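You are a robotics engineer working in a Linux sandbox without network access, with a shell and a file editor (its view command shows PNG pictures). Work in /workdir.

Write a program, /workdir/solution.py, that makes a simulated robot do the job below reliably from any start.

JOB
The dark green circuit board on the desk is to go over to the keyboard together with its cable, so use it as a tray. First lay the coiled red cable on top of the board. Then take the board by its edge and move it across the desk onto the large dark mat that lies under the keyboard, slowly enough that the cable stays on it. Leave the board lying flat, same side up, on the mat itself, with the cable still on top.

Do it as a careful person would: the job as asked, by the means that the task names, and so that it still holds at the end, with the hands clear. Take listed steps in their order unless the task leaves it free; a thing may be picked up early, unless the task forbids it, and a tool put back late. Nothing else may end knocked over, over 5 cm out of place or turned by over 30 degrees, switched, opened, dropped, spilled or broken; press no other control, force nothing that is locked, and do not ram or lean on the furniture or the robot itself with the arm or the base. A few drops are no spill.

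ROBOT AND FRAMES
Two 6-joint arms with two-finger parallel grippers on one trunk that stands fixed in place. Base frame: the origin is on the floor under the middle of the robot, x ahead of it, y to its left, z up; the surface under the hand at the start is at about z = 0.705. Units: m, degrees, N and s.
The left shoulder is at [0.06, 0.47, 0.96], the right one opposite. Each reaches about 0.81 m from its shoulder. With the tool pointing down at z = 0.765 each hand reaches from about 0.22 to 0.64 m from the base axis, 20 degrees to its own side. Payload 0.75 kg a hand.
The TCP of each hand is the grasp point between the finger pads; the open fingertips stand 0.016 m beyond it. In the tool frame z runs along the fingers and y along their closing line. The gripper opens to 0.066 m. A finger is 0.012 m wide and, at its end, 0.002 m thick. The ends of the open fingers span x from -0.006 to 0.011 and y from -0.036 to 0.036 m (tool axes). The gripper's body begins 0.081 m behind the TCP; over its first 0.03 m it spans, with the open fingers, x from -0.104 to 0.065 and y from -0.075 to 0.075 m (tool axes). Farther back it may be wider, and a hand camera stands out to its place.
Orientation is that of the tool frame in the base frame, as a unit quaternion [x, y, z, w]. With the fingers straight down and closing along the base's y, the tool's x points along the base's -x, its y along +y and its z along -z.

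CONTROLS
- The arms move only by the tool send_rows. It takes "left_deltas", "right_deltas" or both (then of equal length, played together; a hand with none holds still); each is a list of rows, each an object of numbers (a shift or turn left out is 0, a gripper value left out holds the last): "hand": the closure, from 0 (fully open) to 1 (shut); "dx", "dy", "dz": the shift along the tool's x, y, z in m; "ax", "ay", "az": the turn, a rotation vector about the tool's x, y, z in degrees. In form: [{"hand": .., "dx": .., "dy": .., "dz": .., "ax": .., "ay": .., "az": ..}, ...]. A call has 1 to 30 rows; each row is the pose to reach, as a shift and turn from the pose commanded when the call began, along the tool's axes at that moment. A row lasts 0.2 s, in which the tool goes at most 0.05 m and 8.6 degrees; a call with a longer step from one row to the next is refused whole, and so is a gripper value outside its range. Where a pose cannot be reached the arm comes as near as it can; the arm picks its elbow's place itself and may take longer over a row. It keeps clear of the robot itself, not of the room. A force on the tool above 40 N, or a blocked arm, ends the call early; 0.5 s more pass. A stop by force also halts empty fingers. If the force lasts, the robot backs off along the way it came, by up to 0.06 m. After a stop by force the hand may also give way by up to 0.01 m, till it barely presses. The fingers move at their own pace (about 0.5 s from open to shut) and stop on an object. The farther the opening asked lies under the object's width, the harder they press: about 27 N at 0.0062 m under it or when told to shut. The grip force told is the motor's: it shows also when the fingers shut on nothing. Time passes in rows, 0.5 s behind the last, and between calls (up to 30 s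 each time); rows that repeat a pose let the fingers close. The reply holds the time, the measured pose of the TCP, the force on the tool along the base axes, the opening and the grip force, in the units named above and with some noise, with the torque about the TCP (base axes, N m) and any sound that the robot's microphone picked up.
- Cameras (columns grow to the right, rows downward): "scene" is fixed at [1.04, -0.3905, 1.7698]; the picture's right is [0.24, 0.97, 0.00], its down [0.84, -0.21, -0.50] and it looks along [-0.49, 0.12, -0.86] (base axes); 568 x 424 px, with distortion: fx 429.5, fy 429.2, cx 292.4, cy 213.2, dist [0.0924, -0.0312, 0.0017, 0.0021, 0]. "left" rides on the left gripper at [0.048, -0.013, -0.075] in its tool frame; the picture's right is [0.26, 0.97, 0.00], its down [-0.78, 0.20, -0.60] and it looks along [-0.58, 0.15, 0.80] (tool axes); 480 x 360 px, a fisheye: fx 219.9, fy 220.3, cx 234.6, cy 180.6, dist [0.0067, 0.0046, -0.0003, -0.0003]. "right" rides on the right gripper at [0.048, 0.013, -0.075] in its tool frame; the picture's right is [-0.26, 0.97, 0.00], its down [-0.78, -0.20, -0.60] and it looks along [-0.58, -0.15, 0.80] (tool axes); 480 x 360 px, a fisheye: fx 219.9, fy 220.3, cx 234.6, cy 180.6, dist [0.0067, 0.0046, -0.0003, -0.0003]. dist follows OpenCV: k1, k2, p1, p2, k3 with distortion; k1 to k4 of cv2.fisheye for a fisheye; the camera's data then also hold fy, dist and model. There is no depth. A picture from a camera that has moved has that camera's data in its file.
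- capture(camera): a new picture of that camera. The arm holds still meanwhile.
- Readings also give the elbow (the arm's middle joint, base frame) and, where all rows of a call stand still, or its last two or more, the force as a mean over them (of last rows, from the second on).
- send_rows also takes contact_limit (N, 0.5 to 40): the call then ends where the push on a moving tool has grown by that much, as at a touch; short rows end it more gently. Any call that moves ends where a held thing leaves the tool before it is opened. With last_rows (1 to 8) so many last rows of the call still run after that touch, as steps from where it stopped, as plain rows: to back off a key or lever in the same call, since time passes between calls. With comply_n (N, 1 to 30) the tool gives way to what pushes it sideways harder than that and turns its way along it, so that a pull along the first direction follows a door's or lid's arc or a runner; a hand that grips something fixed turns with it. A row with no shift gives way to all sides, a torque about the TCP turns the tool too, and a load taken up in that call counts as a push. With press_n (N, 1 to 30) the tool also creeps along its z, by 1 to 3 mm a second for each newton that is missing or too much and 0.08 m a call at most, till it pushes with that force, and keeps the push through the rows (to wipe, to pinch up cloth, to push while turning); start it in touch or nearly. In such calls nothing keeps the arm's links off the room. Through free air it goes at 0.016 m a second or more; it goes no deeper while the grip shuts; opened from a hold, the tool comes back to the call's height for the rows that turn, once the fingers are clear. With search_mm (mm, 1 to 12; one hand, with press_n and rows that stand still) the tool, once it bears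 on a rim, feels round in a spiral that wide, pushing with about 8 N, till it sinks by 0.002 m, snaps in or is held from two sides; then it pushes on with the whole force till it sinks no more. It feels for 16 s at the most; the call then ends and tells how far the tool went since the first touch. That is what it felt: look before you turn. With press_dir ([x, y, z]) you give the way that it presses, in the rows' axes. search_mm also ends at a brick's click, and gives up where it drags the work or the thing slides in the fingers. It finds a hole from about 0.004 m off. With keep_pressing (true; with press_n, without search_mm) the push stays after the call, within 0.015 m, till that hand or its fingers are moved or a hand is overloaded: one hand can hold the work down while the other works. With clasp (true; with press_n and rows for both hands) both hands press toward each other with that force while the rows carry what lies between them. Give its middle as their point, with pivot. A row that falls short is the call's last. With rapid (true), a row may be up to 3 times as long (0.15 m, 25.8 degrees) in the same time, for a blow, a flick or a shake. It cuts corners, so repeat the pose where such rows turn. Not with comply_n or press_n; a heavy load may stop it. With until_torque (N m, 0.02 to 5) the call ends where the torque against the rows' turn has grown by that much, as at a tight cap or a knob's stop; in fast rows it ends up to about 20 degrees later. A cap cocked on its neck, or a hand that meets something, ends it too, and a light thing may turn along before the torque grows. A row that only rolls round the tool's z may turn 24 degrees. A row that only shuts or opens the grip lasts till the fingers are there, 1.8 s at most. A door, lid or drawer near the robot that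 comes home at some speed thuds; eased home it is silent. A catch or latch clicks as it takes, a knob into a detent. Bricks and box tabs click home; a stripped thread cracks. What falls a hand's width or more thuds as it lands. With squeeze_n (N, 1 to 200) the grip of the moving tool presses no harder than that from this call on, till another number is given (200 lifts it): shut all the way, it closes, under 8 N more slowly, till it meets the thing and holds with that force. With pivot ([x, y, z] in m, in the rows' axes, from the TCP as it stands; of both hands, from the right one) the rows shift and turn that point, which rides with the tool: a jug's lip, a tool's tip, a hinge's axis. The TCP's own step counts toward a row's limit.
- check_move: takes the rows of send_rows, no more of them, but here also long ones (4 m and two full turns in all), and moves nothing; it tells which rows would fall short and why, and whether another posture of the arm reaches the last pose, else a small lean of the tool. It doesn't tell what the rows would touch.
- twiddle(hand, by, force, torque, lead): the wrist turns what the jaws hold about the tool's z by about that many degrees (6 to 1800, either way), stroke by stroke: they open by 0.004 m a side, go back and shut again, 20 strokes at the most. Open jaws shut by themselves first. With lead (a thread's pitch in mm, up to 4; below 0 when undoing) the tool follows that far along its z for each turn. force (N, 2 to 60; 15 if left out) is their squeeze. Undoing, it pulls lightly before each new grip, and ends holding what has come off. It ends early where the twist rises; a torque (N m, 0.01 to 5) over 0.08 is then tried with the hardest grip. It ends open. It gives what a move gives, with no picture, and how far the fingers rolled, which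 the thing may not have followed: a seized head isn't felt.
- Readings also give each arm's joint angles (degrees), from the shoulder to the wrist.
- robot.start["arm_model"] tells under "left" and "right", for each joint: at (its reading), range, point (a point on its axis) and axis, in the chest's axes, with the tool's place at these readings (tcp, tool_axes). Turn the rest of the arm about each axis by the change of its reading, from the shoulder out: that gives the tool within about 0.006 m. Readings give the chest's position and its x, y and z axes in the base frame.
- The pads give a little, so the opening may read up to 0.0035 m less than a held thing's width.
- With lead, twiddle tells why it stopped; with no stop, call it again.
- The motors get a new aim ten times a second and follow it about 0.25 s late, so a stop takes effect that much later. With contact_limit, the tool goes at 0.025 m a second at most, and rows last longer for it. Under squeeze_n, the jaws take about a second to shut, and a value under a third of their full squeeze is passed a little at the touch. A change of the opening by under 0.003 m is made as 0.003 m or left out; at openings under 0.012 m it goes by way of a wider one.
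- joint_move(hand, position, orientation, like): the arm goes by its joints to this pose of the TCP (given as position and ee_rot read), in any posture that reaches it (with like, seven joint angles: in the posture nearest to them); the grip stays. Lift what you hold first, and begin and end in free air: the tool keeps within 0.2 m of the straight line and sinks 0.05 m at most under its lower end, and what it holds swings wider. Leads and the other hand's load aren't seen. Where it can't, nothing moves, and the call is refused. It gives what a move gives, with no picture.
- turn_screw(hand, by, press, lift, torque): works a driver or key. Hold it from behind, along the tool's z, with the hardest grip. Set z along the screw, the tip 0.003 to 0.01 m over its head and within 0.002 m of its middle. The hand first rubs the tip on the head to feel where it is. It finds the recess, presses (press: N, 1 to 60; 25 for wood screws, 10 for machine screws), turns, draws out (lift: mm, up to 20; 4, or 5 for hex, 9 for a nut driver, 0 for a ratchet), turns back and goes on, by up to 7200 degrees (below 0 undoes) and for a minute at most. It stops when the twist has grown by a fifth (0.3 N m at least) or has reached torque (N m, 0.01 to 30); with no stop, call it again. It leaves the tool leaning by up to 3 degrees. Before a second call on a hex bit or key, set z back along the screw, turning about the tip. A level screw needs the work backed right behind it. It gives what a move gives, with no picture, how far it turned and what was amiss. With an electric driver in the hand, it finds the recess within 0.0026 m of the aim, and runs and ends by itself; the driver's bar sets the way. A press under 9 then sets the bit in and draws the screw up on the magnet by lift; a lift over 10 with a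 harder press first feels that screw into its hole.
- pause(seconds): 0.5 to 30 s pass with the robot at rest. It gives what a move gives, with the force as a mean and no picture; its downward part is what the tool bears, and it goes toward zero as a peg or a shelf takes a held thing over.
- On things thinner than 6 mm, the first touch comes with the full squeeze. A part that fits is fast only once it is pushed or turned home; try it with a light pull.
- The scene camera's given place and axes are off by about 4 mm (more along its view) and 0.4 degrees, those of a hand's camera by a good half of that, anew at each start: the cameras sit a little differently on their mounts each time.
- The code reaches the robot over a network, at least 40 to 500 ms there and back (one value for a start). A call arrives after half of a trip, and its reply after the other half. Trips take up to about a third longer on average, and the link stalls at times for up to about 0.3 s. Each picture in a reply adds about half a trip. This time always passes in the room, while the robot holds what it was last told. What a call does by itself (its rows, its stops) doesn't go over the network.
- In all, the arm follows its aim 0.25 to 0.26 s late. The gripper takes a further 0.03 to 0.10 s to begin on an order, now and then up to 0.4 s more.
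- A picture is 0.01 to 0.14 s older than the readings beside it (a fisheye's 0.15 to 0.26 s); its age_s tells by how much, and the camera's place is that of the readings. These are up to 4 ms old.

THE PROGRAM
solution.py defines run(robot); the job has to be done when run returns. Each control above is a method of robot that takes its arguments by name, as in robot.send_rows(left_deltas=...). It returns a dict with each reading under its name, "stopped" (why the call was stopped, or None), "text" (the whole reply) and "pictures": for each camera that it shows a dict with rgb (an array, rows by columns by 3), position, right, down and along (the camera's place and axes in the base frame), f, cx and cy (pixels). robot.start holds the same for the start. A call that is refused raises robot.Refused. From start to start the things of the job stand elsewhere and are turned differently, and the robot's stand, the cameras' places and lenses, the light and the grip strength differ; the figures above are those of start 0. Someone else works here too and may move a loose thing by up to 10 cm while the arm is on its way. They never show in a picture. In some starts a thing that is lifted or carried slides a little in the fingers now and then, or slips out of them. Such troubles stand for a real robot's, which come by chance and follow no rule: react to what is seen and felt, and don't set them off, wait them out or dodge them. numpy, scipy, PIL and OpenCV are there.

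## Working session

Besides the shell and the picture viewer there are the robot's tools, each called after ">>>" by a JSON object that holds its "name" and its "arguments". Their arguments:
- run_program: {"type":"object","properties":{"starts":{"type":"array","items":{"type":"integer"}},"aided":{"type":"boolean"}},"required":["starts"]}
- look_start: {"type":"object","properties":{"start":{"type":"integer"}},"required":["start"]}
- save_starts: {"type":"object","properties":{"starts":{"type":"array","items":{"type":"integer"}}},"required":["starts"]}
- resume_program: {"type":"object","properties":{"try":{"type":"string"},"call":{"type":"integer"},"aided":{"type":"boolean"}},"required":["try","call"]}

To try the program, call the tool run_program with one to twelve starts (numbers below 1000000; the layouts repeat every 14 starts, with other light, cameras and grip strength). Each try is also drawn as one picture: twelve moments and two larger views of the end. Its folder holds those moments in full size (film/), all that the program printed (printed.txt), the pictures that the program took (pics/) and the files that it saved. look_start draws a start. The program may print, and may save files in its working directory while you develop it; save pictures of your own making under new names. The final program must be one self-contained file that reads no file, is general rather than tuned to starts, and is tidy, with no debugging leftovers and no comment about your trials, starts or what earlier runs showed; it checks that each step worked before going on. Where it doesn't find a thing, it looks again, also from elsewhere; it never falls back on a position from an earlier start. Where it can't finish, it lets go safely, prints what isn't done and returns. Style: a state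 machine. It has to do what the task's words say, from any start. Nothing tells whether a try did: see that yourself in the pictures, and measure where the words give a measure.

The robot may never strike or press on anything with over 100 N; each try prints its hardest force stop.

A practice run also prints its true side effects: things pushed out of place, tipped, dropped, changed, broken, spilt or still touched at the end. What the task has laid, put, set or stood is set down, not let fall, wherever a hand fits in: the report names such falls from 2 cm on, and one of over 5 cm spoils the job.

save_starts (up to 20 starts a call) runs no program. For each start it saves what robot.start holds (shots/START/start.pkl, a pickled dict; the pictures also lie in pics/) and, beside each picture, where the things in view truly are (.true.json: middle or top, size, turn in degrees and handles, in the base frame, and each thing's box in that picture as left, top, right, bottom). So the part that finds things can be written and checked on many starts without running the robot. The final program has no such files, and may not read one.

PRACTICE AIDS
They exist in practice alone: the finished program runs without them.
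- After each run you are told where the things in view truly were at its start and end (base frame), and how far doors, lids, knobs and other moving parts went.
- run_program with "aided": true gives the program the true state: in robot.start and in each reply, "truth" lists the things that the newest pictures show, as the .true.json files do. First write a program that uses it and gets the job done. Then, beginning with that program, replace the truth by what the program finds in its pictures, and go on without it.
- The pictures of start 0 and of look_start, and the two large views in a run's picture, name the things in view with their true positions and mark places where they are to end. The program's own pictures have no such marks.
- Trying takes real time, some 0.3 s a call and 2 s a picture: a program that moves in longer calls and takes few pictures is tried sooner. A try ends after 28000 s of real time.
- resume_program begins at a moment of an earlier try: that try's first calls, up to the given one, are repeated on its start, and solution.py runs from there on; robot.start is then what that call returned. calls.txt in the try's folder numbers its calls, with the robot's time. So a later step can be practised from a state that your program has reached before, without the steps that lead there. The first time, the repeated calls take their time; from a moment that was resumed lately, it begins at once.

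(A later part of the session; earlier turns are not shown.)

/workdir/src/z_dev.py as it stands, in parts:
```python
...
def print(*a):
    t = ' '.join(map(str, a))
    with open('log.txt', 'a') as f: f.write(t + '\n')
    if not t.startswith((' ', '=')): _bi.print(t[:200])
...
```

```bash
cd /workdir && cat src/f_job.py
```

```text
# ---------------------------------------------------------------- the job

class Job:
    """The state machine: each state is a method that returns the next one.

    survey -> inspect
    inspect -> take_cable -> lay_cable or shift_cable -> inspect   (cable not on the board)
    inspect -> take_board -> move_board -> inspect                 (board not on the mat)
    inspect -> finish                                              (both seen in place)

    change_arm calibrates an arm when it is first needed. A setback in any state leads
    through recover back to inspect, and too many of them lead to finish.
    """

    MAX_SETBACKS = 20
    MAX_INSPECTIONS = 32

    def __init__(self, robot):
        self.robot = robot
        self.left, self.right = self.arms = Arm(robot, "left"), Arm(robot, "right")
        self.estimator = Estimator(self.arms)
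        self.map = DeskMap()
        self.planner = Planner(self.arms, self.map)
        self.arm = self.left
        self.calibrated = set()
        self.board = self.cable = None
        self.grip = self.seat = self.route = self.lift = self.slip_limit = self.face = None
        self.holding = None
        self.mapped = self.lies_flat = self.cable_laid = self.board_delivered = False
        self.inspections = 0
        self.glances = [(0.0, 0.0), (0.9, 0.35), (-0.9, 0.2), (0.0, 0.5)]

    def run(self):
        state, setbacks = self.survey, 0
        while state:
            try:
                state = state()
            except (Setback, self.robot.Refused, np.linalg.LinAlgError, cv2.error) as trouble:
                print(f"{state.__name__}: {trouble}")
                setbacks += 1
                if setbacks > self.MAX_SETBACKS + 3:
                    break
                state = self.recover if setbacks < self.MAX_SETBACKS else self.finish
        if not self.cable_laid:
            print("Not done: the cable was not seen lying on the board.")
        if not self.board_delivered:
            print("Not done: the board was not seen lying flat on the mat.")
        if self.cable_laid and self.board_delivered:
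            print("Done: the board lies on the mat with the cable on top.")

    # ---- choosing the arm

    def other(self, arm):
        return self.left if arm is self.right else self.right

    def use(self, arm):
        """Make this the working arm, with the other out of its way."""
        self.other(arm).park()
        self.arm = arm

    def nearest_arm(self, point):
        distance = {arm: np.linalg.norm(point - arm.shoulder) for arm in self.arms}
        distance[self.arm] -= 0.15
        return min(self.arms, key=distance.get)

    # ---- looking

    def scene(self):
        picture = self.robot.capture(camera="scene")["pictures"]["scene"]
        return View(picture, camera_pose(picture))

    def sight_board(self, view, joints, search=True):
        """Find the board in a hand's picture and calibrate on it; tells if it was there."""
        desk = self.estimator.desk
        fit = self.board and fit_board(view, self.board)
        if not fit and self.estimator.board_known:
            fit = fit_board(view, self.board, exact=True)
        if not fit and search:
            guesses = (guess for _, guess in board_candidates(view, desk))
            fit = next(filter(None, (fit_board(view, guess) for guess in guesses)), None)
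        if not fit:
            return False
        on_wood = self.map.corner is None or self.map.off_mat(fit[0])
        board = self.estimator.sight(self.arm, joints, *fit, on_wood)
        self.lies_flat = board is not None
        self.board = board or fit[0]
        return True

    def keep_face(self, view):
        """Keep the face of the board just sighted; gives the view as now calibrated."""
        view = self.arm.view(view.picture)[0]
        self.face = BoardFace(view, self.board)
        return view

    def track_board(self, view):
        """Tells from close by whether the board still lies where it did."""
        seen = self.face.track(view, self.board)
        if seen:
            self.board = Pose.level(*seen.p[:2], self.board.p[2], seen.yaw)
        return bool(seen)

    def board_leads(self):
        """Places at which to look for the board, the most likely first."""
        if self.board:
            yield self.board.p
        for _, guess in board_candidates(self.scene(), self.estimator.desk, count=2):
            yield guess.p
        yield from self.search_pattern()

    def search_pattern(self):
        for y, x in itertools.product((0.3, 0.1, -0.12), (0.38, 0.55)):
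            yield np.array([x, y, self.estimator.desk])

    def look_at(self, point, twist=0.0, tilt=0.0, distance=0.17):
        point = np.clip(point, (0.3, -0.3, 0), (0.7, 0.5, 1))
        self.arm.travel(self.arm.looking_at(point, distance, twist, tilt))
        return self.arm.look()

    def locate_board(self):
        """Look at the board from above, from another side where that fails; gives the view."""
        for point in self.board_leads():
            self.use(self.nearest_arm(point))
            for _ in range(3):
                twist, tilt = self.glances[0]
                twist -= heading(point - self.arm.shoulder) / 2
                view, joints = self.look_at(point, twist, tilt)
                if not self.sight_board(view, joints):
                    self.glances.append(self.glances.pop(0))
                elif np.linalg.norm(self.board.p[:2] - point[:2]) < 0.04:
                    return self.keep_face(view)
                else:
                    point = self.board.p
        raise Setback("the board is not found")

    def calibrate(self):
        """See the board with the wrist in several postures."""
        seen = 0
        for twist, tilt in ((-1, 0), (1, 0.3), (0, 0.5), (1, 0), (-1, 0.4), (0.5, 0.6)):
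            seen += self.sight_board(*self.look_at(self.board.p, twist, tilt))
            if seen == 3:
                break
        if seen < 2:
            raise Setback("the board is not seen well enough to calibrate on it")
        self.calibrated.add(self.arm)
        self.mapped = False

    def map_desk(self):
        """Map the mat and the keyboard with the working hand, or else with the other one."""
        for arm in (self.arm, self.other(self.arm)):
            self.use(arm)
            side = 0.0 if self.map.corner is None else self.map.corner[1]
            views = []
            for x in (0.33, 0.45, 0.57):
                point = np.array([x, side - 0.11, self.estimator.desk])
                views.append(self.look_at(point, -heading(point - arm.shoulder), distance=0.23)[0])
            self.mapped = self.map.update(views, self.estimator.desk, self.board)
            if self.mapped:
                return
        raise Setback("the mat and the keyboard are not found")

    def sight_cable(self, view, area=WORK_AREA):
        """The cable's pose in this picture, on the desk or on the board, or None."""
        found = find_cable(view, self.estimator.desk, area)
        if found and (abs(self.board.inverse().at(found[1].p)[:2]) < BOARD_HALF).all():
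            found = find_cable(view, self.board.p[2] + 4 * MM, square(found[1].p, 0.08))
        return found[1] if found and found[0] > 0.2 else None

    def cable_leads(self):
        if self.cable:
            yield self.cable.p
        found = find_cable(self.scene(), self.estimator.desk)
        if found:
            yield found[1].p
        yield from self.search_pattern()

    def locate_cable(self):
        for point in self.cable_leads():
            self.use(self.nearest_arm(point))
            for _ in range(2):
                view, _ = self.look_at(point, -heading(point - self.arm.shoulder))
                cable = self.sight_cable(view)
                if not cable:
                    break
                if np.linalg.norm(cable.p[:2] - point[:2]) < 0.03:
                    return cable
                point = cable.p
        raise Setback("the cable is not found")

    def watch_cable(self, allowed):
        """Make sure from close by that the cable still lies where it did."""
        seen = self.sight_cable(self.arm.look()[0], square(self.cable.p, 0.08))
        if not seen or np.linalg.norm(seen.p[:2] - self.cable.p[:2]) > allowed:
            self.cable = seen or self.cable
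            raise Setback("the cable is no longer where it was")
        self.cable = Pose(seen.p, self.cable.R)

    def watch_board(self):
        view = self.arm.look()[0]
        if not self.track_board(view):
            raise Setback("the board is no longer where it was")
        self.keep_face(view)

    # ---- holding

    def cable_in_hand(self):
        return self.arm.gap > 2 * MM

    def board_in_hand(self):
        """Measure from the hand's picture how the board sits in the fingers, if it is near them."""
        hand = self.arm.hand
        seen = self.face.track(self.arm.look()[0], hand * self.grip.inverse())
        if seen:
            self.grip, self.board = seen.inverse() * hand, seen
        return bool(seen)

    def check_hold(self):
        """A slanted grip may hide the board; it only slides it, and an inspection follows."""
        if not self.board_in_hand() and self.lift:
            raise Setback("the board has left the hand")
        x, y, z = self.grip.at(TIP)
        if abs(x) > BOARD_HALF[0] or abs(y - BRACKET_Y) > 7 * MM or z > self.slip_limit:
            raise Setback("the board is slipping from the fingers")

    def carry(self, steps, height, stride=10 * MM):
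        """Take the held board through these poses, that high above them."""
        hands = [(step * self.grip).raised(height) for step in steps]
        self.arm.follow(self.arm.line(self.arm.hand, hands[0], stride) + hands[1:], free=height > 0)
        self.check_hold()

    def let_go(self):
        if self.holding == "board":
            board = self.arm.hand * self.grip.inverse()
            self.board = Pose.level(*board.p[:2], self.estimator.desk, board.yaw)
            self.estimator.forget_board()
        self.arm.set_gap(CABLE_GAP if self.holding == "cable" else BRACKET_GAP)
        self.holding = None
        self.arm.move(self.arm.hand.raised(CABLE_HOVER), stride=8 * MM, free=False)

    def put_down(self):
        """Set down what is in the hand: the cable at its place, the board where it is."""
        arm = self.arm
        try:
            if self.holding == "cable" and self.cable_in_hand():
                goal = self.cable * self.grip
                arm.move(goal.raised(CABLE_CARRY), stride=15 * MM, free=False)
                arm.move(goal, stride=5 * MM, free=False)
            elif self.holding == "board" and arm.gap > 0.15 * MM:
                below = min(self.grip.at(TIP)[2], BRACKET_HEIGHT - 3 * MM)
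                height = arm.hand.at(TIP)[2] - below - self.estimator.desk
                arm.move(arm.hand.raised(-max(0.0, height)), stride=3 * MM, free=False)
        finally:
            if self.holding:
                self.let_go()

    # ---- states

    def survey(self):
        """Get a first idea of where things are, calibrate and map the desk."""
        pictures = self.robot.start["pictures"]
        views = [View(pictures["scene"], camera_pose(pictures["scene"])),
                 self.left.view(pictures["left"])[0]]
        candidates = [board_candidates(view, DESK_HEIGHT)[0] for view in views]
        self.board = max(candidates, key=lambda candidate: candidate[0])[1]
        found = [found for found in (find_cable(view, DESK_HEIGHT) for view in views) if found]
        self.cable = max(found, key=lambda found: found[0])[1] if found else None
        return self.inspect

    def inspect(self):
        """See how things stand and choose what is to be done next."""
        self.inspections += 1
        if self.inspections > self.MAX_INSPECTIONS:
            return self.finish
        self.cable_laid = self.board_delivered = False
        view = self.locate_board()
        cable = self.sight_cable(view, square(self.board.p, 0.13))
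        self.cable = cable or self.cable
        self.cable_laid = bool(cable) and lies_on(cable, self.board)
        if self.arm not in self.calibrated:
            self.calibrate()
        if not self.mapped:
            self.map_desk()
        self.board_delivered = (self.lies_flat and self.map.mat_margin(self.board) > 5 * MM
                                and self.map.keyboard_margin(self.board) > 0)
        if not self.cable_laid:
            return self.take_cable
        return self.finish if self.board_delivered else self.take_board

    def change_arm(self):
        """Calibrate the arm that takes over."""
        self.calibrate()
        return self.inspect

    def take_cable(self):
        """Pinch the coil's wall and lift it, with a look at each stage of the way down."""
        self.cable = self.locate_cable()
        way = self.planner.cable_way(self.cable, self.board, self.estimator.desk)
        arm, self.grip, self.seat = way
        self.use(arm)
        if arm not in self.calibrated:
            return self.change_arm
        self.planner.tried.append(self.cable * self.grip)
        arm.travel((self.cable * self.grip).raised(0.06))
        self.watch_cable(0.02)
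        arm.hover((self.cable * self.grip).raised(CABLE_HOVER), CABLE_GAP)
        self.watch_cable(0.008)
        arm.descend(self.cable * self.grip)
        self.watch_cable(0.007)
        if np.linalg.norm(arm.miss(self.cable * self.grip)) > 7 * MM:
            raise Setback("the fingers did not get down round the coil")
        self.holding = "cable"
        self.grip = self.cable.inverse() * arm.hand
        arm.set_gap(0.0)
        arm.move(arm.hand.raised(CABLE_CARRY), stride=8 * MM)
        if not self.cable_in_hand():
            raise Setback("the cable is not in the hand")
        return self.lay_cable if lies_on(self.seat, Pose()) else self.shift_cable

    def shift_cable(self):
        """Set the cable down at a stop from which it can be brought to the board."""
        self.cable = self.board * self.seat
        self.put_down()
        return self.inspect

    def lay_cable(self):
        """Bring the cable over its seat on the board and set it down there."""
        arm = self.arm
        for _ in range(4):
            arm.move((self.board * self.seat * self.grip).raised(CABLE_CARRY - self.seat.p[2]),
                     stride=15 * MM)
            if not self.cable_in_hand():
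                raise Setback("the cable has slipped out")
            view, joints = arm.look()
            if not (self.track_board(view) or self.sight_board(view, joints)):
                raise Setback("the board is not under the cable")
            goal = self.board * self.seat * self.grip
            if np.linalg.norm(arm.miss(goal)[:2]) < 8 * MM:
                arm.move(goal, stride=5 * MM, free=False)
                self.cable = self.board * self.seat
                self.let_go()
                return self.inspect
        raise Setback("the cable can't be brought over the board")

    def take_board(self):
        """Plan the board's next leg and grip the bracket along its edge."""
        way = self.planner.board_way(self.board, self.estimator.desk)
        arm, self.grip, self.route, self.lift = way
        self.use(arm)
        if arm not in self.calibrated:
            return self.change_arm
        self.planner.tried.append(self.board * self.grip)
        arm.travel((self.board * self.grip).raised(0.06))
        view, joints = arm.look()
        seen = self.sight_board(view, joints, search=False) or self.track_board(view)
        if not seen or np.linalg.norm(self.board.p[:2] - self.route[0].p[:2]) > 0.02:
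            raise Setback("the board is no longer where it was")
        self.keep_face(view)
        arm.hover((self.board * self.grip).raised(BRACKET_HEIGHT + 4 * MM), BRACKET_GAP)
        self.watch_board()
        arm.descend(self.board * self.grip)
        if self.lift:
            self.watch_board()
        miss = self.board.R.T @ arm.miss(self.board * self.grip)
        if abs(miss[0]) > 0.012 or abs(miss[1]) > 5 * MM or miss[2] > 4 * MM:
            raise Setback("the fingers did not get down round the bracket")
        self.holding = "board"
        self.grip = self.board.inverse() * arm.hand
        self.slip_limit = max(BRACKET_HEIGHT - 6 * MM, self.grip.at(TIP)[2] + 6 * MM)
        arm.set_gap(0.0)
        self.check_hold()
        return self.move_board

    def move_board(self):
        """Carry the board low and slowly, watching how it sits in the fingers, and set it down."""
        self.estimator.forget_board()
        for _ in range(3 if self.lift else 0):
            self.carry(self.route[:1], self.lift, stride=3 * MM)
            if self.board.at(BOARD_RIM)[:, 2].min() > self.route[0].p[2] + self.lift / 2:
                break
        for leg in np.array_split(self.route[1:], len(self.route) // 12 + 1):
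            self.carry(leg, self.lift)
        self.carry(self.route[-1:], -MM, stride=3 * MM)
        self.let_go()
        return self.inspect

    def recover(self):
        """Free the hand, so that things can be looked at afresh."""
        self.put_down()
        self.estimator.forget_board()
        return self.inspect

    def finish(self):
        """Take the hand clear of the work."""
        self.put_down()
        self.arm.park()
        return None


def run(robot):
    Job(robot).run()
```

```bash
cd /workdir && cat src/e_plan.py; cat src/z_dev.py; cat build.sh; ls runs/020_start1413/film; ls runs/020_start1413/pics | grep png | tr '\n' ' '
```

```text
# ---------------------------------------------------------------- planning

CABLE_GAP = 28 * MM
BRACKET_GAP = 14 * MM
CARRY_HEIGHT = 13 * MM
CABLE_HOVER, CABLE_CARRY = 30 * MM, 40 * MM
LEANS = np.radians([0, -10, 10, -20, 20, -30])

# Places for the cable in the board's frame: clear of the bracket and of the tall parts.
CABLE_SEATS = [(cost + 3 * abs(skew) / 20, Pose.level(0, y * MM, 5 * MM, np.radians(yaw + skew)))
               for cost, y, yaw in ((0.0, 10, -90), (1.5, -28, 90)) for skew in (0, -20, 20)]


def pinch(point, depth, gap, yaw, lean, roll=0.0):
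    """The hand with its lowest fingertip at the point's height and its jaws round the point."""
    R = hand_down(yaw, lean, roll)
    dip = TIP_HALF_WIDTH * abs(np.sin(lean)) + gap / 2 * abs(np.sin(roll))
    middle = point + Z * (dip - depth * R[2, 2])
    return Pose(middle - R @ (TIP - Z * depth), R)


def cable_grips():
    """(cost, hand in the cable's frame): across the coil's wall, away from strap and leads."""
    angles, leans = np.radians(range(65, 201, 15)), np.r_[LEANS, np.radians(-40)]
    for angle, flip, lean in itertools.product(angles, (0, np.pi), leans):
        point = np.array([COIL_RADIUS * np.cos(angle), COIL_RADIUS * np.sin(angle), 2 * MM])
        cost = ((angle - 1.4) / 1.5) ** 2 + (lean / 0.2) ** 2
        yield cost, pinch(point, 3 * MM, CABLE_GAP, angle - np.pi / 2 + flip, lean)


def bracket_grips(rolls=(0,), offsets=(0,)):
    """(cost, hand in the board's frame): across the bracket along the board's edge."""
    choices = itertools.product((0, np.pi), LEANS, np.radians(rolls), offsets)
    for flip, lean, roll, offset in choices:
        cost = (lean / 0.25) ** 2 + (roll / 0.2) ** 2 + (offset / 0.03) ** 2
        point = np.array([offset, BRACKET_Y, 3.5 * MM])
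        yield cost, pinch(point, 6 * MM, BRACKET_GAP, flip, lean, roll)


def lies_on(cable, board):
    """Whether the cable lies well within the board and leaves the bracket free."""
    cable = board.inverse() * cable
    plugs = cable.at(X * PLUG_REACH)
    return (abs(cable.p[0]) < 30 * MM and -50 * MM < cable.p[1] < 30 * MM
            and abs(plugs[0]) < BOARD_HALF[0] and -BOARD_HALF[1] - 0.01 < plugs[1] < 68 * MM)


class Planner:
    """Chooses the arm, the grip and the way for each of the two things."""

    def __init__(self, arms, desk_map):
        self.arms, self.map = arms, desk_map
        self.tried = []

    def strain(self, arm, hand):
        """How awkward a pose is for the arm; infinite where it is ruled out."""
        reach, _, twist = arm.posture(hand)
        if reach > FULL_REACH or abs(twist) > 2.8 or arm.wrist_bend(hand) < 0.17:
            return np.inf
        room = self.map.headroom(hand)
        if room < -5 * MM:
            return np.inf
        return ((max(0, reach - EASY_REACH) / 0.02) ** 2 + (twist / 2) ** 2
                + (max(0, 0.03 - room) / 0.012) ** 2)

    def staleness(self, hand):
        """A cost for being like grips that were tried here before and got nowhere."""
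        steps = np.reshape([hand.step_to(other) for other in self.tried], (-1, 6))
        return 2 * np.exp(-((steps / np.repeat([0.03, 0.7], 3)) ** 2).sum(axis=1)).sum()

    def holds(self, arm, thing, grips):
        """(cost, grip) for those of the grips that the arm can take on the thing."""
        rated = [(cost + self.strain(arm, thing * grip) + self.staleness(thing * grip), grip)
                 for cost, grip in grips]
        return [hold for hold in rated if hold[0] < np.inf]

    def passable(self, arm, hands):
        above = hands[0].raised(TRAVEL_HEIGHT - hands[0].p[2])
        return (all(self.strain(arm, hand) < np.inf for hand in hands)
                and arm.can_follow([above] + arm.line(above, hands[0]) + hands[1:]))

    def places(self, desk, step, area, turn_step=15):
        for xy in Grid(area, step).places().reshape(-1, 2):
            for yaw in np.radians(range(0, 360, turn_step)):
                yield Pose.level(*xy, desk, yaw)

    def cable_stops(self, board, desk):
        """(cost, pose) of free places on the desk where the left arm takes the cable with ease."""
        front, rated = self.map.corner[0], []
        for cable in self.places(desk + MM, 0.04, (front + 0.05, front + 0.17, -0.04, 0.32), 30):
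            ends = cable.at([(0, 0, 0), X * (PLUG_REACH - COIL_RADIUS)])
            from_board = (abs(board.inverse().at(ends)[:, :2]) - BOARD_HALF).max(axis=1).min()
            from_keyboard = self.map.grid.read(self.map.keyboard_distance, ends[:, :2]).min()
            distance = np.linalg.norm((cable.p - self.arms[0].shoulder)[:2])
            if min(from_board, from_keyboard, ends[:, 0].min() - front + 0.02) > 0.065:
                rated.append(((max(0, distance - 0.45) / 0.04) ** 2, cable))
        return rated

    def cable_hop(self, cable, board, places):
        options = []
        for arm in self.arms:
            for cost, grip in self.holds(arm, cable, cable_grips()):
                outer_finger = (cable * grip).at(TIP) * 1.8 - cable.p * 0.8
                spare = (abs(board.inverse().at(outer_finger)[:2]) - BOARD_HALF).max()
                cost += 3 * (abs(spare) < 0.015) + 2 * arm.parked
                for place_cost, place in places:
                    strain = self.strain(arm, place * grip)
                    options.append((cost + place_cost + strain, arm, grip, place))
        for cost, arm, grip, place in sorted(options, key=lambda option: option[0])[:60]:
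            start, end = ((pose * grip).raised(CABLE_CARRY) for pose in (cable, place))
            if cost < np.inf and self.passable(arm, [start] + arm.line(start, end)):
                return arm, grip, board.inverse() * place
        return None

    def cable_way(self, cable, board, desk):
        """(arm, grip, place in the board's frame): a seat on it, or else a stop on the way."""
        way = (self.cable_hop(cable, board, [(cost, board * seat) for cost, seat in CABLE_SEATS])
               or self.cable_hop(cable, board, self.cable_stops(board, desk)))
        if way is None:
            raise Setback("no arm reaches the cable")
        return way

    def mat_places(self, desk):
        """(cost, pose) of the best places on the free mat."""
        front, side = self.map.corner
        room = np.minimum(self.map.mat_depth, self.map.keyboard_distance)
        area, rated = (front, front + 0.4, side - 0.35, side), []
        for board in self.places(desk + MAT_THICKNESS, 0.01, area):
            if room[tuple(self.map.grid.index(board.p[:2]).astype(int).clip(
                    0, np.subtract(room.shape, 1)))] > BOARD_HALF[0] + 0.01:
                margin = min(self.map.grid.read(room, outline(board)).min(),
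                             self.map.front_margin(board))
                if margin > 0.012:
                    rated.append(((max(0, 0.03 - margin) / 0.006) ** 2, board))
        return sorted(rated, key=lambda place: place[0])[:400]

    def relay_places(self, desk, taker):
        """(cost, pose) of places on the way from which the other arm can take the board on."""
        front = self.map.corner[0]
        grips, rated = list(bracket_grips()), []
        for board in self.places(desk + MAT_THICKNESS / 2, 0.025,
                                 (front + 0.08, front + 0.18, -0.1, 0.175)):
            if self.map.front_margin(board) > 0.015 and self.map.keyboard_margin(board) > 0.02:
                holds = self.holds(taker, board, grips)
                if holds:
                    cost = min(cost for cost, _ in holds) + (not self.map.off_mat(board))
                    rated.append((cost, board))
        return sorted(rated, key=lambda place: place[0])[:400]

    @staticmethod
    def swing(arm, start, end):
        return sum(arm.posture(end)[1:]) - sum(arm.posture(start)[1:])

    @staticmethod
    def route(start, end, swing, turning):
        """Slow steps of the board; it turns only over the given share of the way."""
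        knots = [(0, 0), (turning[0], 0), (turning[1], 1), (1, 1)]
        length, route = np.linalg.norm(end.p - start.p), [start]
        for before, after in zip(knots, knots[1:]):
            shift, turned = np.subtract(after, before)
            rows = int(np.ceil((shift * length + turned * abs(swing) * BRACKET_Y) / (10 * MM)))
            rows = max(rows, int(np.ceil(turned * abs(swing) / 0.07)))
            for along, round_ in np.linspace(before, after, rows + 1)[1:]:
                route.append(Pose.level(*(start.p + along * (end.p - start.p)),
                                        start.yaw + round_ * swing))
        return route

    def carry_way(self, arm, board, places):
        """(cost, arm, grip, route) of the best way for this arm to one of the places."""
        options = []
        for hold_cost, grip in self.holds(arm, board, bracket_grips()):
            for place_cost, place in places:
                cost = hold_cost + place_cost + self.strain(arm, place * grip)
                if cost < np.inf:
                    swing = self.swing(arm, board * grip, place * grip)
                    options.append((cost + (swing / 2.5) ** 2, grip, place, swing))
        least_room = min(self.map.keyboard_margin(board), 0.01)
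        for cost, grip, place, swing in sorted(options, key=lambda option: option[0])[:300:3]:
            for turning in ((0.2, 0.75), (0.0, 0.6), (0.45, 0.85), (0.0, 1.0)):
                route = self.route(board, place, swing, turning)
                if (min(map(self.map.keyboard_margin, route)) >= least_room - MM
                        and self.passable(arm, [step * grip for step in route])):
                    return cost, arm, grip, route
        return None

    def slide_way(self, arm, board):
        """A way to draw a far board nearer, with a slanted grip that doesn't lift it."""
        toward = np.array([self.map.corner[0] + 0.15, np.clip(board.p[1], 0.15, 0.3), board.p[2]])
        shift = toward - board.p
        grips = bracket_grips(rolls=range(-35, 36, 5), offsets=np.array([-45, -22, 0, 22, 45]) * MM)
        over_board = [(cost, grip) for cost, grip in grips if grip.R[1, 2] > -0.01]
        holds = sorted(self.holds(arm, board, over_board), key=lambda hold: hold[0])
        for length in (0.135, 0.09, 0.05):
            place = Pose(board.p + shift * min(1.0, length / np.linalg.norm(shift)), board.R)
            route = self.route(board, place, 0.0, (0.0, 1.0))
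            for cost, grip in holds[:20]:
                if self.passable(arm, [step * grip for step in route]):
                    return cost, arm, grip, route
        return None

    def board_way(self, board, desk):
        """(arm, grip, route, lift) for the board's next leg toward the mat."""
        left, right = self.arms
        places = self.mat_places(desk)
        if not places:
            raise Setback("no free place is seen on the mat")
        ways = [way for way in (self.carry_way(arm, board, places) for arm in self.arms) if way]
        if not any(arm is right or cost < 6 for cost, arm, _, _ in ways):
            relay = self.carry_way(left, board, self.relay_places(desk, right))
            if relay:
                ways.append((relay[0] + 4, *relay[1:]))
        if ways:
            return (*min(ways, key=lambda way: way[0])[1:], CARRY_HEIGHT)
        way = self.slide_way(left, board)
        if way is None:
            raise Setback("no arm reaches the board's bracket")
        return (*way[1:], 0.0)




# ======== development only
import pickle as _pk, sys as _sys, traceback as _tb
import builtins as _bi
_L = []
def print(*a):
    t = ' '.join(map(str, a))
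    with open('log.txt', 'a') as f: f.write(t + '\n')
    if not t.startswith((' ', '=')): _bi.print(t[:200])
np.set_printoptions(precision=1, suppress=True, linewidth=200)
class _Proxy:
    def __init__(s, robot):
        s._r = robot; s.start = robot.start; s.Refused = robot.Refused; s.truth = robot.start.get('truth'); s.n = 0; s.t = 0; s.log = []
    def __getattr__(s, k):
        f = getattr(s._r, k)
        def g(**kw):
            r = f(**kw); s.n += 1
            if r.get('truth') is not None: s.truth = r['truth']
            if 'time' in r: s.t = r['time']
            if r.get('stopped'): print('   STOP', r['text'][:400])
            s.last = r
            return r
        return g
def _fmt(p): return '(%.1f %.1f %.1f yaw %.1f tilt %.1f)' % (*(p.p * 1000), np.degrees(p.yaw), np.degrees(p.tilt))
def _truth(px):
    if not px.truth: return ''
    return ' T:' + ' '.join('%s %.0f,%.0f,%.0f y%.0f t%.0f' % (t['name'][:1], *(1000 * np.array(t['centre'])), t['yaw'], t['tilt']) for t in px.truth if t['name'] in ('sound card', 'coiled cable'))
def _wrap(cls, name, after):
    f = getattr(cls, name)
    def g(self, *a, **k):
        r = f(self, *a, **k); after(self, r, *a, **k); return r
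    g.__name__ = name
    setattr(cls, name, g)
def _state(name):
    f = getattr(Job, name)
    def g(self):
        print('== %s call %d t %.0f' % (name, self.robot.n, self.robot.t)); return f(self)
    g.__name__ = name
    setattr(Job, name, g)
for _n in ('survey', 'change_arm', 'inspect', 'take_cable', 'shift_cable', 'lay_cable', 'take_board', 'move_board', 'recover', 'finish'): _state(_n)
def _fol(s, r, poses, gap=None, free=True):
    if poses[-1].p[2] < 0.8 or _V:
        h = s.hand
        print('  %3d %s to %s miss %s rot %s F %s gap %.1f' % (s.robot.n, s.name[0], _fmt(poses[-1]), s.miss(poses[-1]) * 1000, np.degrees(turn_vector(h.R @ poses[-1].R.T)), np.round(s.robot.last[s.name + '_ft_force']).astype(int), s.gap * 1000))
_V = False
_wrap(Arm, 'follow', _fol)
_wrap(Arm, 'set_gap', lambda s, r, gap: print('  %3d gap %.1f -> %.1f force %s hand %s' % (s.robot.n, gap * 1000, s.gap * 1000, s.robot.last[s.name + '_finger_force'], _fmt(s.hand))))
_wrap(Job, 'sight_board', lambda s, r, *a, **k: print('  %3d board' % s.robot.n, _L, r, s.lies_flat, s.board and _fmt(s.board), 'desk %.1f' % (s.estimator.desk * 1000), np.degrees(s.arm.errors[:6]), s.arm.errors[6:9] * 1000, _truth(s.robot)))
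_wrap(Job, 'sight_cable', lambda s, r, *a, **k: print('  %3d cable' % s.robot.n, r and _fmt(r), r and ('rel ' + _fmt(s.board.inverse() * r))))
_wrap(Job, 'track_board', lambda s, r, v: print('  %3d watch' % s.robot.n, r, _L, _fmt(s.board)))
_wrap(Job, 'board_in_hand', lambda s, r: print('  %3d inhand' % s.robot.n, r, _L, 'tip', s.grip.at(TIP) * 1000, 'board', _fmt(s.board), _truth(s.robot)))
def _map(s, r, views, desk, board):
    print('  map', r, s.corner is not None and s.corner * 1000)
    if s.mat_depth is not None:
        im = np.stack([np.nan_to_num(128 + 200 * s.warmth, nan=0)] * 3, -1).clip(0, 255)
        im[..., 1] += 70 * (s.mat_depth > 0); im[..., 2] += 90 * (s.keyboard_distance < 0) + s.pattern * 600
        _map.k = getattr(_map, 'k', 0) + 1
        cv2.imwrite('map%d.png' % _map.k, im.clip(0, 255).astype(np.uint8)[::-1, ::-1])
_wrap(DeskMap, 'update', _map)
_wrap(Planner, 'board_way', lambda s, r, board, desk: print('  way', r[0].name, 'grip', _fmt(r[1]), 'to', _fmt(r[2][-1]), 'rows', len(r[2]), 'lift', r[3], 'reach %.3f %.3f' % (r[0].posture(r[2][0] * r[1])[0], r[0].posture(r[2][-1] * r[1])[0]), 'margins %.0f %.0f' % (s.map.mat_margin(r[2][-1]) * 1000, s.map.keyboard_margin(r[2][-1]) * 1000), 'room %.0f' % (1000 * min(s.map.headroom(b * r[1]) for b in r[2]))))
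_wrap(Planner, 'cable_way', lambda s, r, cable, board, desk: print('  cable way', r[0].name, 'grip', _fmt(r[1]), 'seat', _fmt(r[2]), 'reach %.3f %.3f' % (r[0].posture(cable * r[1])[0], r[0].posture(board * r[2] * r[1])[0])))
def run(robot):
    pass
    job = Job(_Proxy(robot))
    job.run()
    if job.board and job.map.corner is not None:
        print('end board', _fmt(job.board), 'margins %.0f %.0f' % (job.map.mat_margin(job.board) * 1000, job.map.keyboard_margin(job.board) * 1000))
        print('  leads', np.degrees(job.left.lead), np.degrees(job.right.lead))
_fit = fit_pose
def fit_pose(view, guess, landmarks, pixels, tilt_spread):
    r = _fit(view, guess, landmarks, pixels, tilt_spread); _L[:] = [len(landmarks), float(round(r[1], 1))]; return r
cd /workdir; cat src/[a-f]_*.py > main.py
if [ "$1" = final ]; then cp main.py solution.py; else cat main.py src/z_dev.py > solution.py; fi
python3 -c "import solution"
00_0s.png
01_20s.png
02_45s.png
03_65s.png
04_91s.png
05_110s.png
06_138s.png
07_165s.png
08_214s.png
09_256s.png
10_324s.png
11_377s.png
000_left.png 000_right.png 000_scene.png 004_left.png 007_left.png 010_left.png 013_left.png 016_left.png 018_left.png 021_left.png 023_left.png 027_left.png 030_left.png 033_left.png 040_left.png 049_left.png 052_left.png 054_left.png 057_left.png 059_left.png 061_left.png 064_left.png 072_left.png 076_left.png 079_left.png 081_left.png 083_left.png 086_left.png 088_left.png 090_left.png 093_left.png 095_left.png 097_left.png 100_left.png 106_left.png 110_right.png 113_right.png 116_right.png 118_right.png 120_right.png 123_right.png 125_right.png 127_right.png 130_right.png 133_right.png 135_right.png 137_right.png 139_right.png 142_right.png 149_right.png 156_right.png 158_right.png 160_right.png 162_right.png 164_right.png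 167_right.png 169_right.png 171_right.png 173_right.png 180_right.png 184_right.png 186_right.png 188_right.png 190_right.png 192_right.png 194_right.png 196_right.png 203_right.png 206_right.png 208_right.png 210_right.png 212_right.png 214_right.png 216_right.png 218_right.png 221_right.png 226_right.png 
```

```bash
cd /workdir && cat src/c_map.py; sed -n 1,140p src/a_geometry.py; python3 - <<'E'
import json,glob
import numpy as np
for f in sorted(glob.glob('runs/020_start1413/pics/1[0-6]*_right.json')):
    j=json.load(open(f)); print(f[-14:], np.round(j['position'],3), np.round(j['along'],2))
import cv2
n=[133,135,137,139,142,149,156,158]
ims=[cv2.imread('runs/020_start1413/pics/%03d_right.png'%k) for k in n]
for k,im in zip(n,ims): cv2.putText(im,str(k),(5,20),0,.7,(0,255,255),2)
cv2.imwrite('tmp/v1413.png',np.vstack([np.hstack(ims[:4]),np.hstack(ims[4:])]))
a=cv2.imread('runs/020_start1413/film/08_214s.png');b=cv2.imread('runs/020_start1413/film/09_256s.png')
cv2.imwrite('tmp/v1413b.png',np.hstack([cv2.resize(x,None,fx=1.6,fy=1.6,interpolation=cv2.INTER_CUBIC) for x in (a,b)]))
E
```

```text
# ---------------------------------------------------------------- the desk and its mat

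def outline(board):
    """Points round the board's edge, on the plane of the desk."""
    return board.at(BOARD_RIM)[:, :2]


def opened(mask, radius):
    return cv2.morphologyEx(mask.astype(np.uint8), cv2.MORPH_OPEN, disc(radius)) > 0


def largest_patch(mask):
    labels, count = ndimage.label(mask)
    return labels == 1 + np.bincount(labels.ravel(), minlength=2)[1:].argmax() if count else mask


def chequering(rgb, seen):
    """How much the brightness changes in two directions at once, as it does over keys."""
    dx, dy = np.gradient(blur(np.log(rgb.mean(axis=2) + 8), 1))
    dx, dy = np.array([dx, dy]) * cv2.erode(seen.astype(np.uint8), disc(2))
    xx, xy, yy = (blur(term, 5) / blur(seen, 5).clip(0.5) for term in (dx * dx, dx * dy, dy * dy))
    return np.sqrt(((xx + yy) / 2 - np.hypot((xx - yy) / 2, xy)).clip(0))


class DeskMap:
    """Where the mat lies, which part of it the keyboard covers, and where the desk ends."""

    def __init__(self):
        self.grid = Grid(WORK_AREA, 2 * MM)
        self.warmth = np.full(self.grid.shape, np.nan)
        self.pattern = np.zeros(self.grid.shape)
        self.mat_depth = self.keyboard_distance = self.corner = None

    def update(self, views, desk, board):
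        """Take in new pictures; what the board hides keeps its earlier values."""
        on_board = abs(board.inverse().at(self.grid.points())[..., :2]) < BOARD_HALF + 22 * MM
        uncovered = ~on_board.all(axis=-1)
        warmth, pattern = np.full((2, *self.grid.shape), np.nan)
        for view in views:
            rgb, seen = view.flatten(Grid(WORK_AREA, self.grid.cell, Pose(Z * desk)))
            tint = median(128 + 128 * tints(blur(rgb, 1))[0], 7) / 128 - 1
            warmth = np.fmin(warmth, np.where(seen & uncovered, tint, np.nan))
            rgb, seen = view.flatten(Grid(WORK_AREA, self.grid.cell, Pose(Z * (desk + KEY_HEIGHT))))
            pattern = np.fmax(pattern, np.where(seen & uncovered, chequering(rgb, seen), np.nan))
        self.warmth = np.where(np.isnan(warmth), self.warmth, warmth)
        self.pattern = np.where(np.isnan(pattern), self.pattern, pattern)
        return self.segment()

    def segment(self):
        cool = largest_patch(opened(self.warmth < -0.1, 5))
        if cool.sum() * self.grid.cell ** 2 < 0.03:
            return False
        mat = opened(self.warmth < np.median(self.warmth[cool]) + 0.23, 5)
        mat = ndimage.binary_fill_holes(largest_patch(mat))
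        keys = largest_patch(opened(mat & (self.pattern > 0.038), 7))
        if keys.sum() * self.grid.cell ** 2 < 0.006:
            return False
        keys |= np.roll(keys, -int(PALM_REST / self.grid.cell), axis=0)
        distance = ndimage.distance_transform_edt
        self.mat_depth = (distance(np.pad(mat, 1))[1:-1, 1:-1] - distance(~mat)) * self.grid.cell
        self.keyboard_distance = distance(~keys) * self.grid.cell - KEYBOARD_RIM
        wood = opened(self.warmth > 0.3, 5)
        border = self.grid.place(np.argwhere(mat & (distance(~wood) < 6)))
        if not len(border):
            return False
        side = np.percentile(border[:, 1], 80)
        self.corner = np.array([border[abs(border[:, 1] - side) < 0.015, 0].min(), side])
        return True

    def mat_margin(self, board):
        """How far the board stays inside the mat's edge; negative where it sticks out."""
        return self.grid.read(self.mat_depth, outline(board)).min()

    def keyboard_margin(self, board):
        return self.grid.read(self.keyboard_distance, outline(board)).min()

    def off_mat(self, board):
        return self.grid.read(self.mat_depth, outline(board)).max() < -5 * MM

    def front_margin(self, board):
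        return outline(board)[:, 0].min() - self.corner[0]

    def headroom(self, hand):
        """The room between the hand and the desk, the robot's own deck and the handlebar."""
        points = hand.at(HAND_POINTS)
        from_bar = points - np.r_[self.corner + HANDLEBAR_END[:2], DESK_HEIGHT + HANDLEBAR_END[2]]
        from_bar[:, 1] = from_bar[:, 1].clip(max=0)
        from_deck = np.maximum(points[:, 0] - DECK_FRONT, points[:, 2] - DECK_TOP)
        return min(np.sqrt((from_bar ** 2).sum(axis=1).min()) - HANDLEBAR_RADIUS, from_deck.min(),
                   hand.at(BODY_CORNERS)[:, 2].min() - DESK_HEIGHT - KEY_HEIGHT)


"""Lay the coiled cable on the circuit board, then carry the board onto the desk mat.

The board is held by the upright metal bracket along its short edge. Its small bright
parts serve as landmarks: they give its pose and calibrate the arms and their cameras.
"""
import itertools

import cv2
import numpy as np
from scipy import ndimage
from scipy.optimize import least_squares
from scipy.spatial.transform import Rotation

MM = 0.001
X, Y, Z = np.eye(3)

# The workplace. A handlebar overhangs the desk's left end; its place is given from the
# mat's front left corner.
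DESK_HEIGHT = 0.705
WORK_AREA = (0.16, 0.82, -0.50, 0.66)
MAT_THICKNESS = 2 * MM
KEY_HEIGHT = 22 * MM
KEYBOARD_RIM, PALM_REST = 24 * MM, 30 * MM
HANDLEBAR_END = np.array([0.28, 0.465, 0.12])
HANDLEBAR_RADIUS = 20 * MM
DECK_FRONT, DECK_TOP = 0.175, 0.835
TRAVEL_HEIGHT = 0.885

# The board's frame: origin under its middle, y toward the bracket, z up.
BOARD_HALF = np.array([62, 83]) * MM
BOARD_RIM = np.array([(x, y, 0) for x in np.linspace(-1, 1, 5) for y in np.linspace(-1, 1, 7)
                      if max(abs(x), abs(y)) == 1]) * (*BOARD_HALF, 0)
BRACKET_Y = 82.2 * MM
BRACKET_HEIGHT = 18 * MM
SPECK_HEIGHT = 2.6 * MM
SPECKS = np.array([
    (5.3, 54.3), (-11.4, 53.2), (6.3, 48.1), (-49.2, 42.6), (-33.5, 41.0), (8.8, 34.0),
    (-30.4, 32.4), (-32.8, 22.5), (16.8, 13.4), (-48.2, 12.4), (-45.4, 10.0), (26.2, 5.9),
    (33.2, 5.0), (37.5, -8.1), (-22.1, -13.5), (-27.7, -16.4), (27.2, -17.8), (41.3, -18.2),
    (44.9, -23.4), (-45.0, -32.5), (4.0, -33.1), (53.6, -35.4), (-11.6, -41.6), (14.6, -41.9),
    (45.5, -42.0), (39.5, -43.4), (40.7, -49.1), (8.4, -49.5), (-49.3, -50.0), (-25.9, -53.3),
    (27.2, -72.0), (16.9, -63.1), (33.3, 50.3)]) * MM
CAPACITOR_HEIGHT = 7.7 * MM
CAPACITORS = np.array([(-36.1, 61), (-24, 65), (0.1, 65), (12.2, 61), (36.2, 61), (48.3, 65)]) * MM
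LANDMARKS = np.array([(*spot, SPECK_HEIGHT) for spot in SPECKS]
                     + [(*spot, CAPACITOR_HEIGHT) for spot in CAPACITORS])
CONNECTORS = np.array([(-19, -76, 21, -68), (-40, 44, -19, 53)]) * MM

# The cable's frame: origin under the middle of its coil, x toward the plugs, z up.
COIL_RADIUS = 28.5 * MM
COIL_MID_HEIGHT = 5.5 * MM
PLUG_REACH = 78 * MM

# The hand, in the tool frame.
FULL_GAP = 66 * MM
ROW_SHIFT, ROW_TURN = 45 * MM, np.radians(8)
ARM_LENGTH, WRIST_LENGTH = 0.606, 0.2
EASY_REACH, FULL_REACH = 0.54, 0.58
TIP = np.array([4, 0, 16]) * MM
TIP_HALF_WIDTH = 6 * MM
FINGER_HULL = np.array([
    (14, -2, 19), (14, 5, 19), (-7, -2, 17), (-7, 5, 17), (18, -2, -30), (23, 30, -28),
    (26, 46, -40), (26, 46, -70), (22, -2, -70), (-24, -2, -40), (-24, 46, -40),
    (-30, -2, -80), (-30, 46, -80)]) * MM
BODY_CORNERS = np.array(list(itertools.product((-104, 65), (-75, 75), (-81,)))) * MM
HAND_POINTS = np.array(
    list(itertools.product(np.linspace(-104, 65, 7), np.linspace(-75, 75, 5), (-81, -110, -140)))
    + list(itertools.product((-25, 25), (-65, 0, 65), (-45,))) + [(0, -35, 16), (0, 35, 16)]) * MM


# ---------------------------------------------------------------- geometry

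def turn(vector):
    """Rotation matrix of a rotation vector in radians."""
    return cv2.Rodrigues(np.asarray(vector, float))[0]


def turn_vector(matrix):
    return Rotation.from_matrix(matrix).as_rotvec()


def wrap(angle):
    return (angle + np.pi) % (2 * np.pi) - np.pi


def heading(vector):
    return np.arctan2(vector[1], vector[0])


class Pose:
    """A place p and axes R."""

    def __init__(self, p=(0, 0, 0), R=np.eye(3)):
        self.p, self.R = np.array(p, float), np.array(R, float)

    @staticmethod
    def level(x, y, z, yaw):
        return Pose((x, y, z), turn(Z * yaw))

    def __mul__(self, other):
        return Pose(self.at(other.p), self.R @ other.R)

    def at(self, points):
        return np.asarray(points) @ self.R.T + self.p

    def inverse(self):
        return Pose(-self.R.T @ self.p, self.R.T)

    def raised(self, height):
        return Pose(self.p + Z * height, self.R)

    def nudged(self, step):
        """The pose after a shift and turn along its own axes."""
        return self * Pose(step[:3], turn(step[3:]))

    def step_to(self, other):
        relative = self.inverse() * other
        return np.r_[relative.p, turn_vector(relative.R)]

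    @property
    def yaw(self):
        """The turn about the vertical, for upright things and for hands pointing down."""
        (a, b), (c, d) = self.R[:2, :2]
        return np.arctan2(c - b, a + d) if self.R[2, 2] > 0 else np.arctan2(-c - b, d - a)

    @property
    def tilt(self):
        return np.arccos(min(1.0, abs(self.R[2, 2])))


def hand_down(yaw, lean=0.0, roll=0.0):
    """Tool axes with the fingers down; lean is about their closing line, roll across it."""
    return turn(Z * yaw) @ np.diag([-1.0, 1.0, -1.0]) @ turn(Y * lean) @ turn(X * roll)


def between(start, goal, swing, share):
    """The pose part of the way from start to goal, swinging about the vertical by swing."""
    rest = turn_vector(turn(-Z * swing) @ goal.R @ start.R.T)
    return Pose(start.p + share * (goal.p - start.p),
                turn(Z * swing * share) @ turn(rest * share) @ start.R)
110_right.json [0.303 0.032 0.954] [ 0.68  0.03 -0.73]
113_right.json [ 0.36  -0.04   0.939] [-0.03  0.76 -0.66]
116_right.json [ 0.294 -0.064  0.929] [ 0.58  0.68 -0.46]
118_right.json [ 0.303 -0.006  0.95 ] [ 0.66  0.33 -0.67]
120_right.json [ 0.282 -0.147  1.016] [ 0.54 -0.15 -0.83]
123_right.json [ 0.401 -0.148  1.014] [ 0.53 -0.15 -0.83]
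125_right.json [ 0.473 -0.18   1.   ] [ 0.67 -0.06 -0.74]
127_right.json [ 0.331 -0.002  0.856] [ 0.68 -0.16 -0.72]
130_right.json [ 0.33  -0.002  0.818] [ 0.68 -0.17 -0.71]
133_right.json [ 0.33  -0.003  0.793] [ 0.68 -0.17 -0.71]
135_right.json [ 0.33  -0.003  0.793] [ 0.68 -0.17 -0.71]
137_right.json [ 0.328 -0.008  0.798] [ 0.67 -0.18 -0.72]
139_right.json [ 0.328 -0.007  0.8  ] [ 0.67 -0.19 -0.72]
142_right.json [ 0.33  -0.003  0.807] [ 0.68 -0.17 -0.71]
149_right.json [ 0.304 -0.005  0.952] [ 0.67  0.33 -0.67]
156_right.json [ 0.305 -0.005  0.95 ] [ 0.67  0.34 -0.66]
158_right.json [ 0.33  -0.003  0.854] [ 0.68 -0.17 -0.72]
160_right.json [ 0.329 -0.002  0.815] [ 0.67 -0.18 -0.72]
162_right.json [ 0.33  -0.002  0.792] [ 0.67 -0.18 -0.72]
164_right.json [ 0.331 -0.002  0.792] [ 0.68 -0.17 -0.71]
167_right.json [ 0.331 -0.     0.804] [ 0.67 -0.17 -0.72]
169_right.json [ 0.385 -0.062  0.805] [ 0.65 -0.25 -0.72]
```

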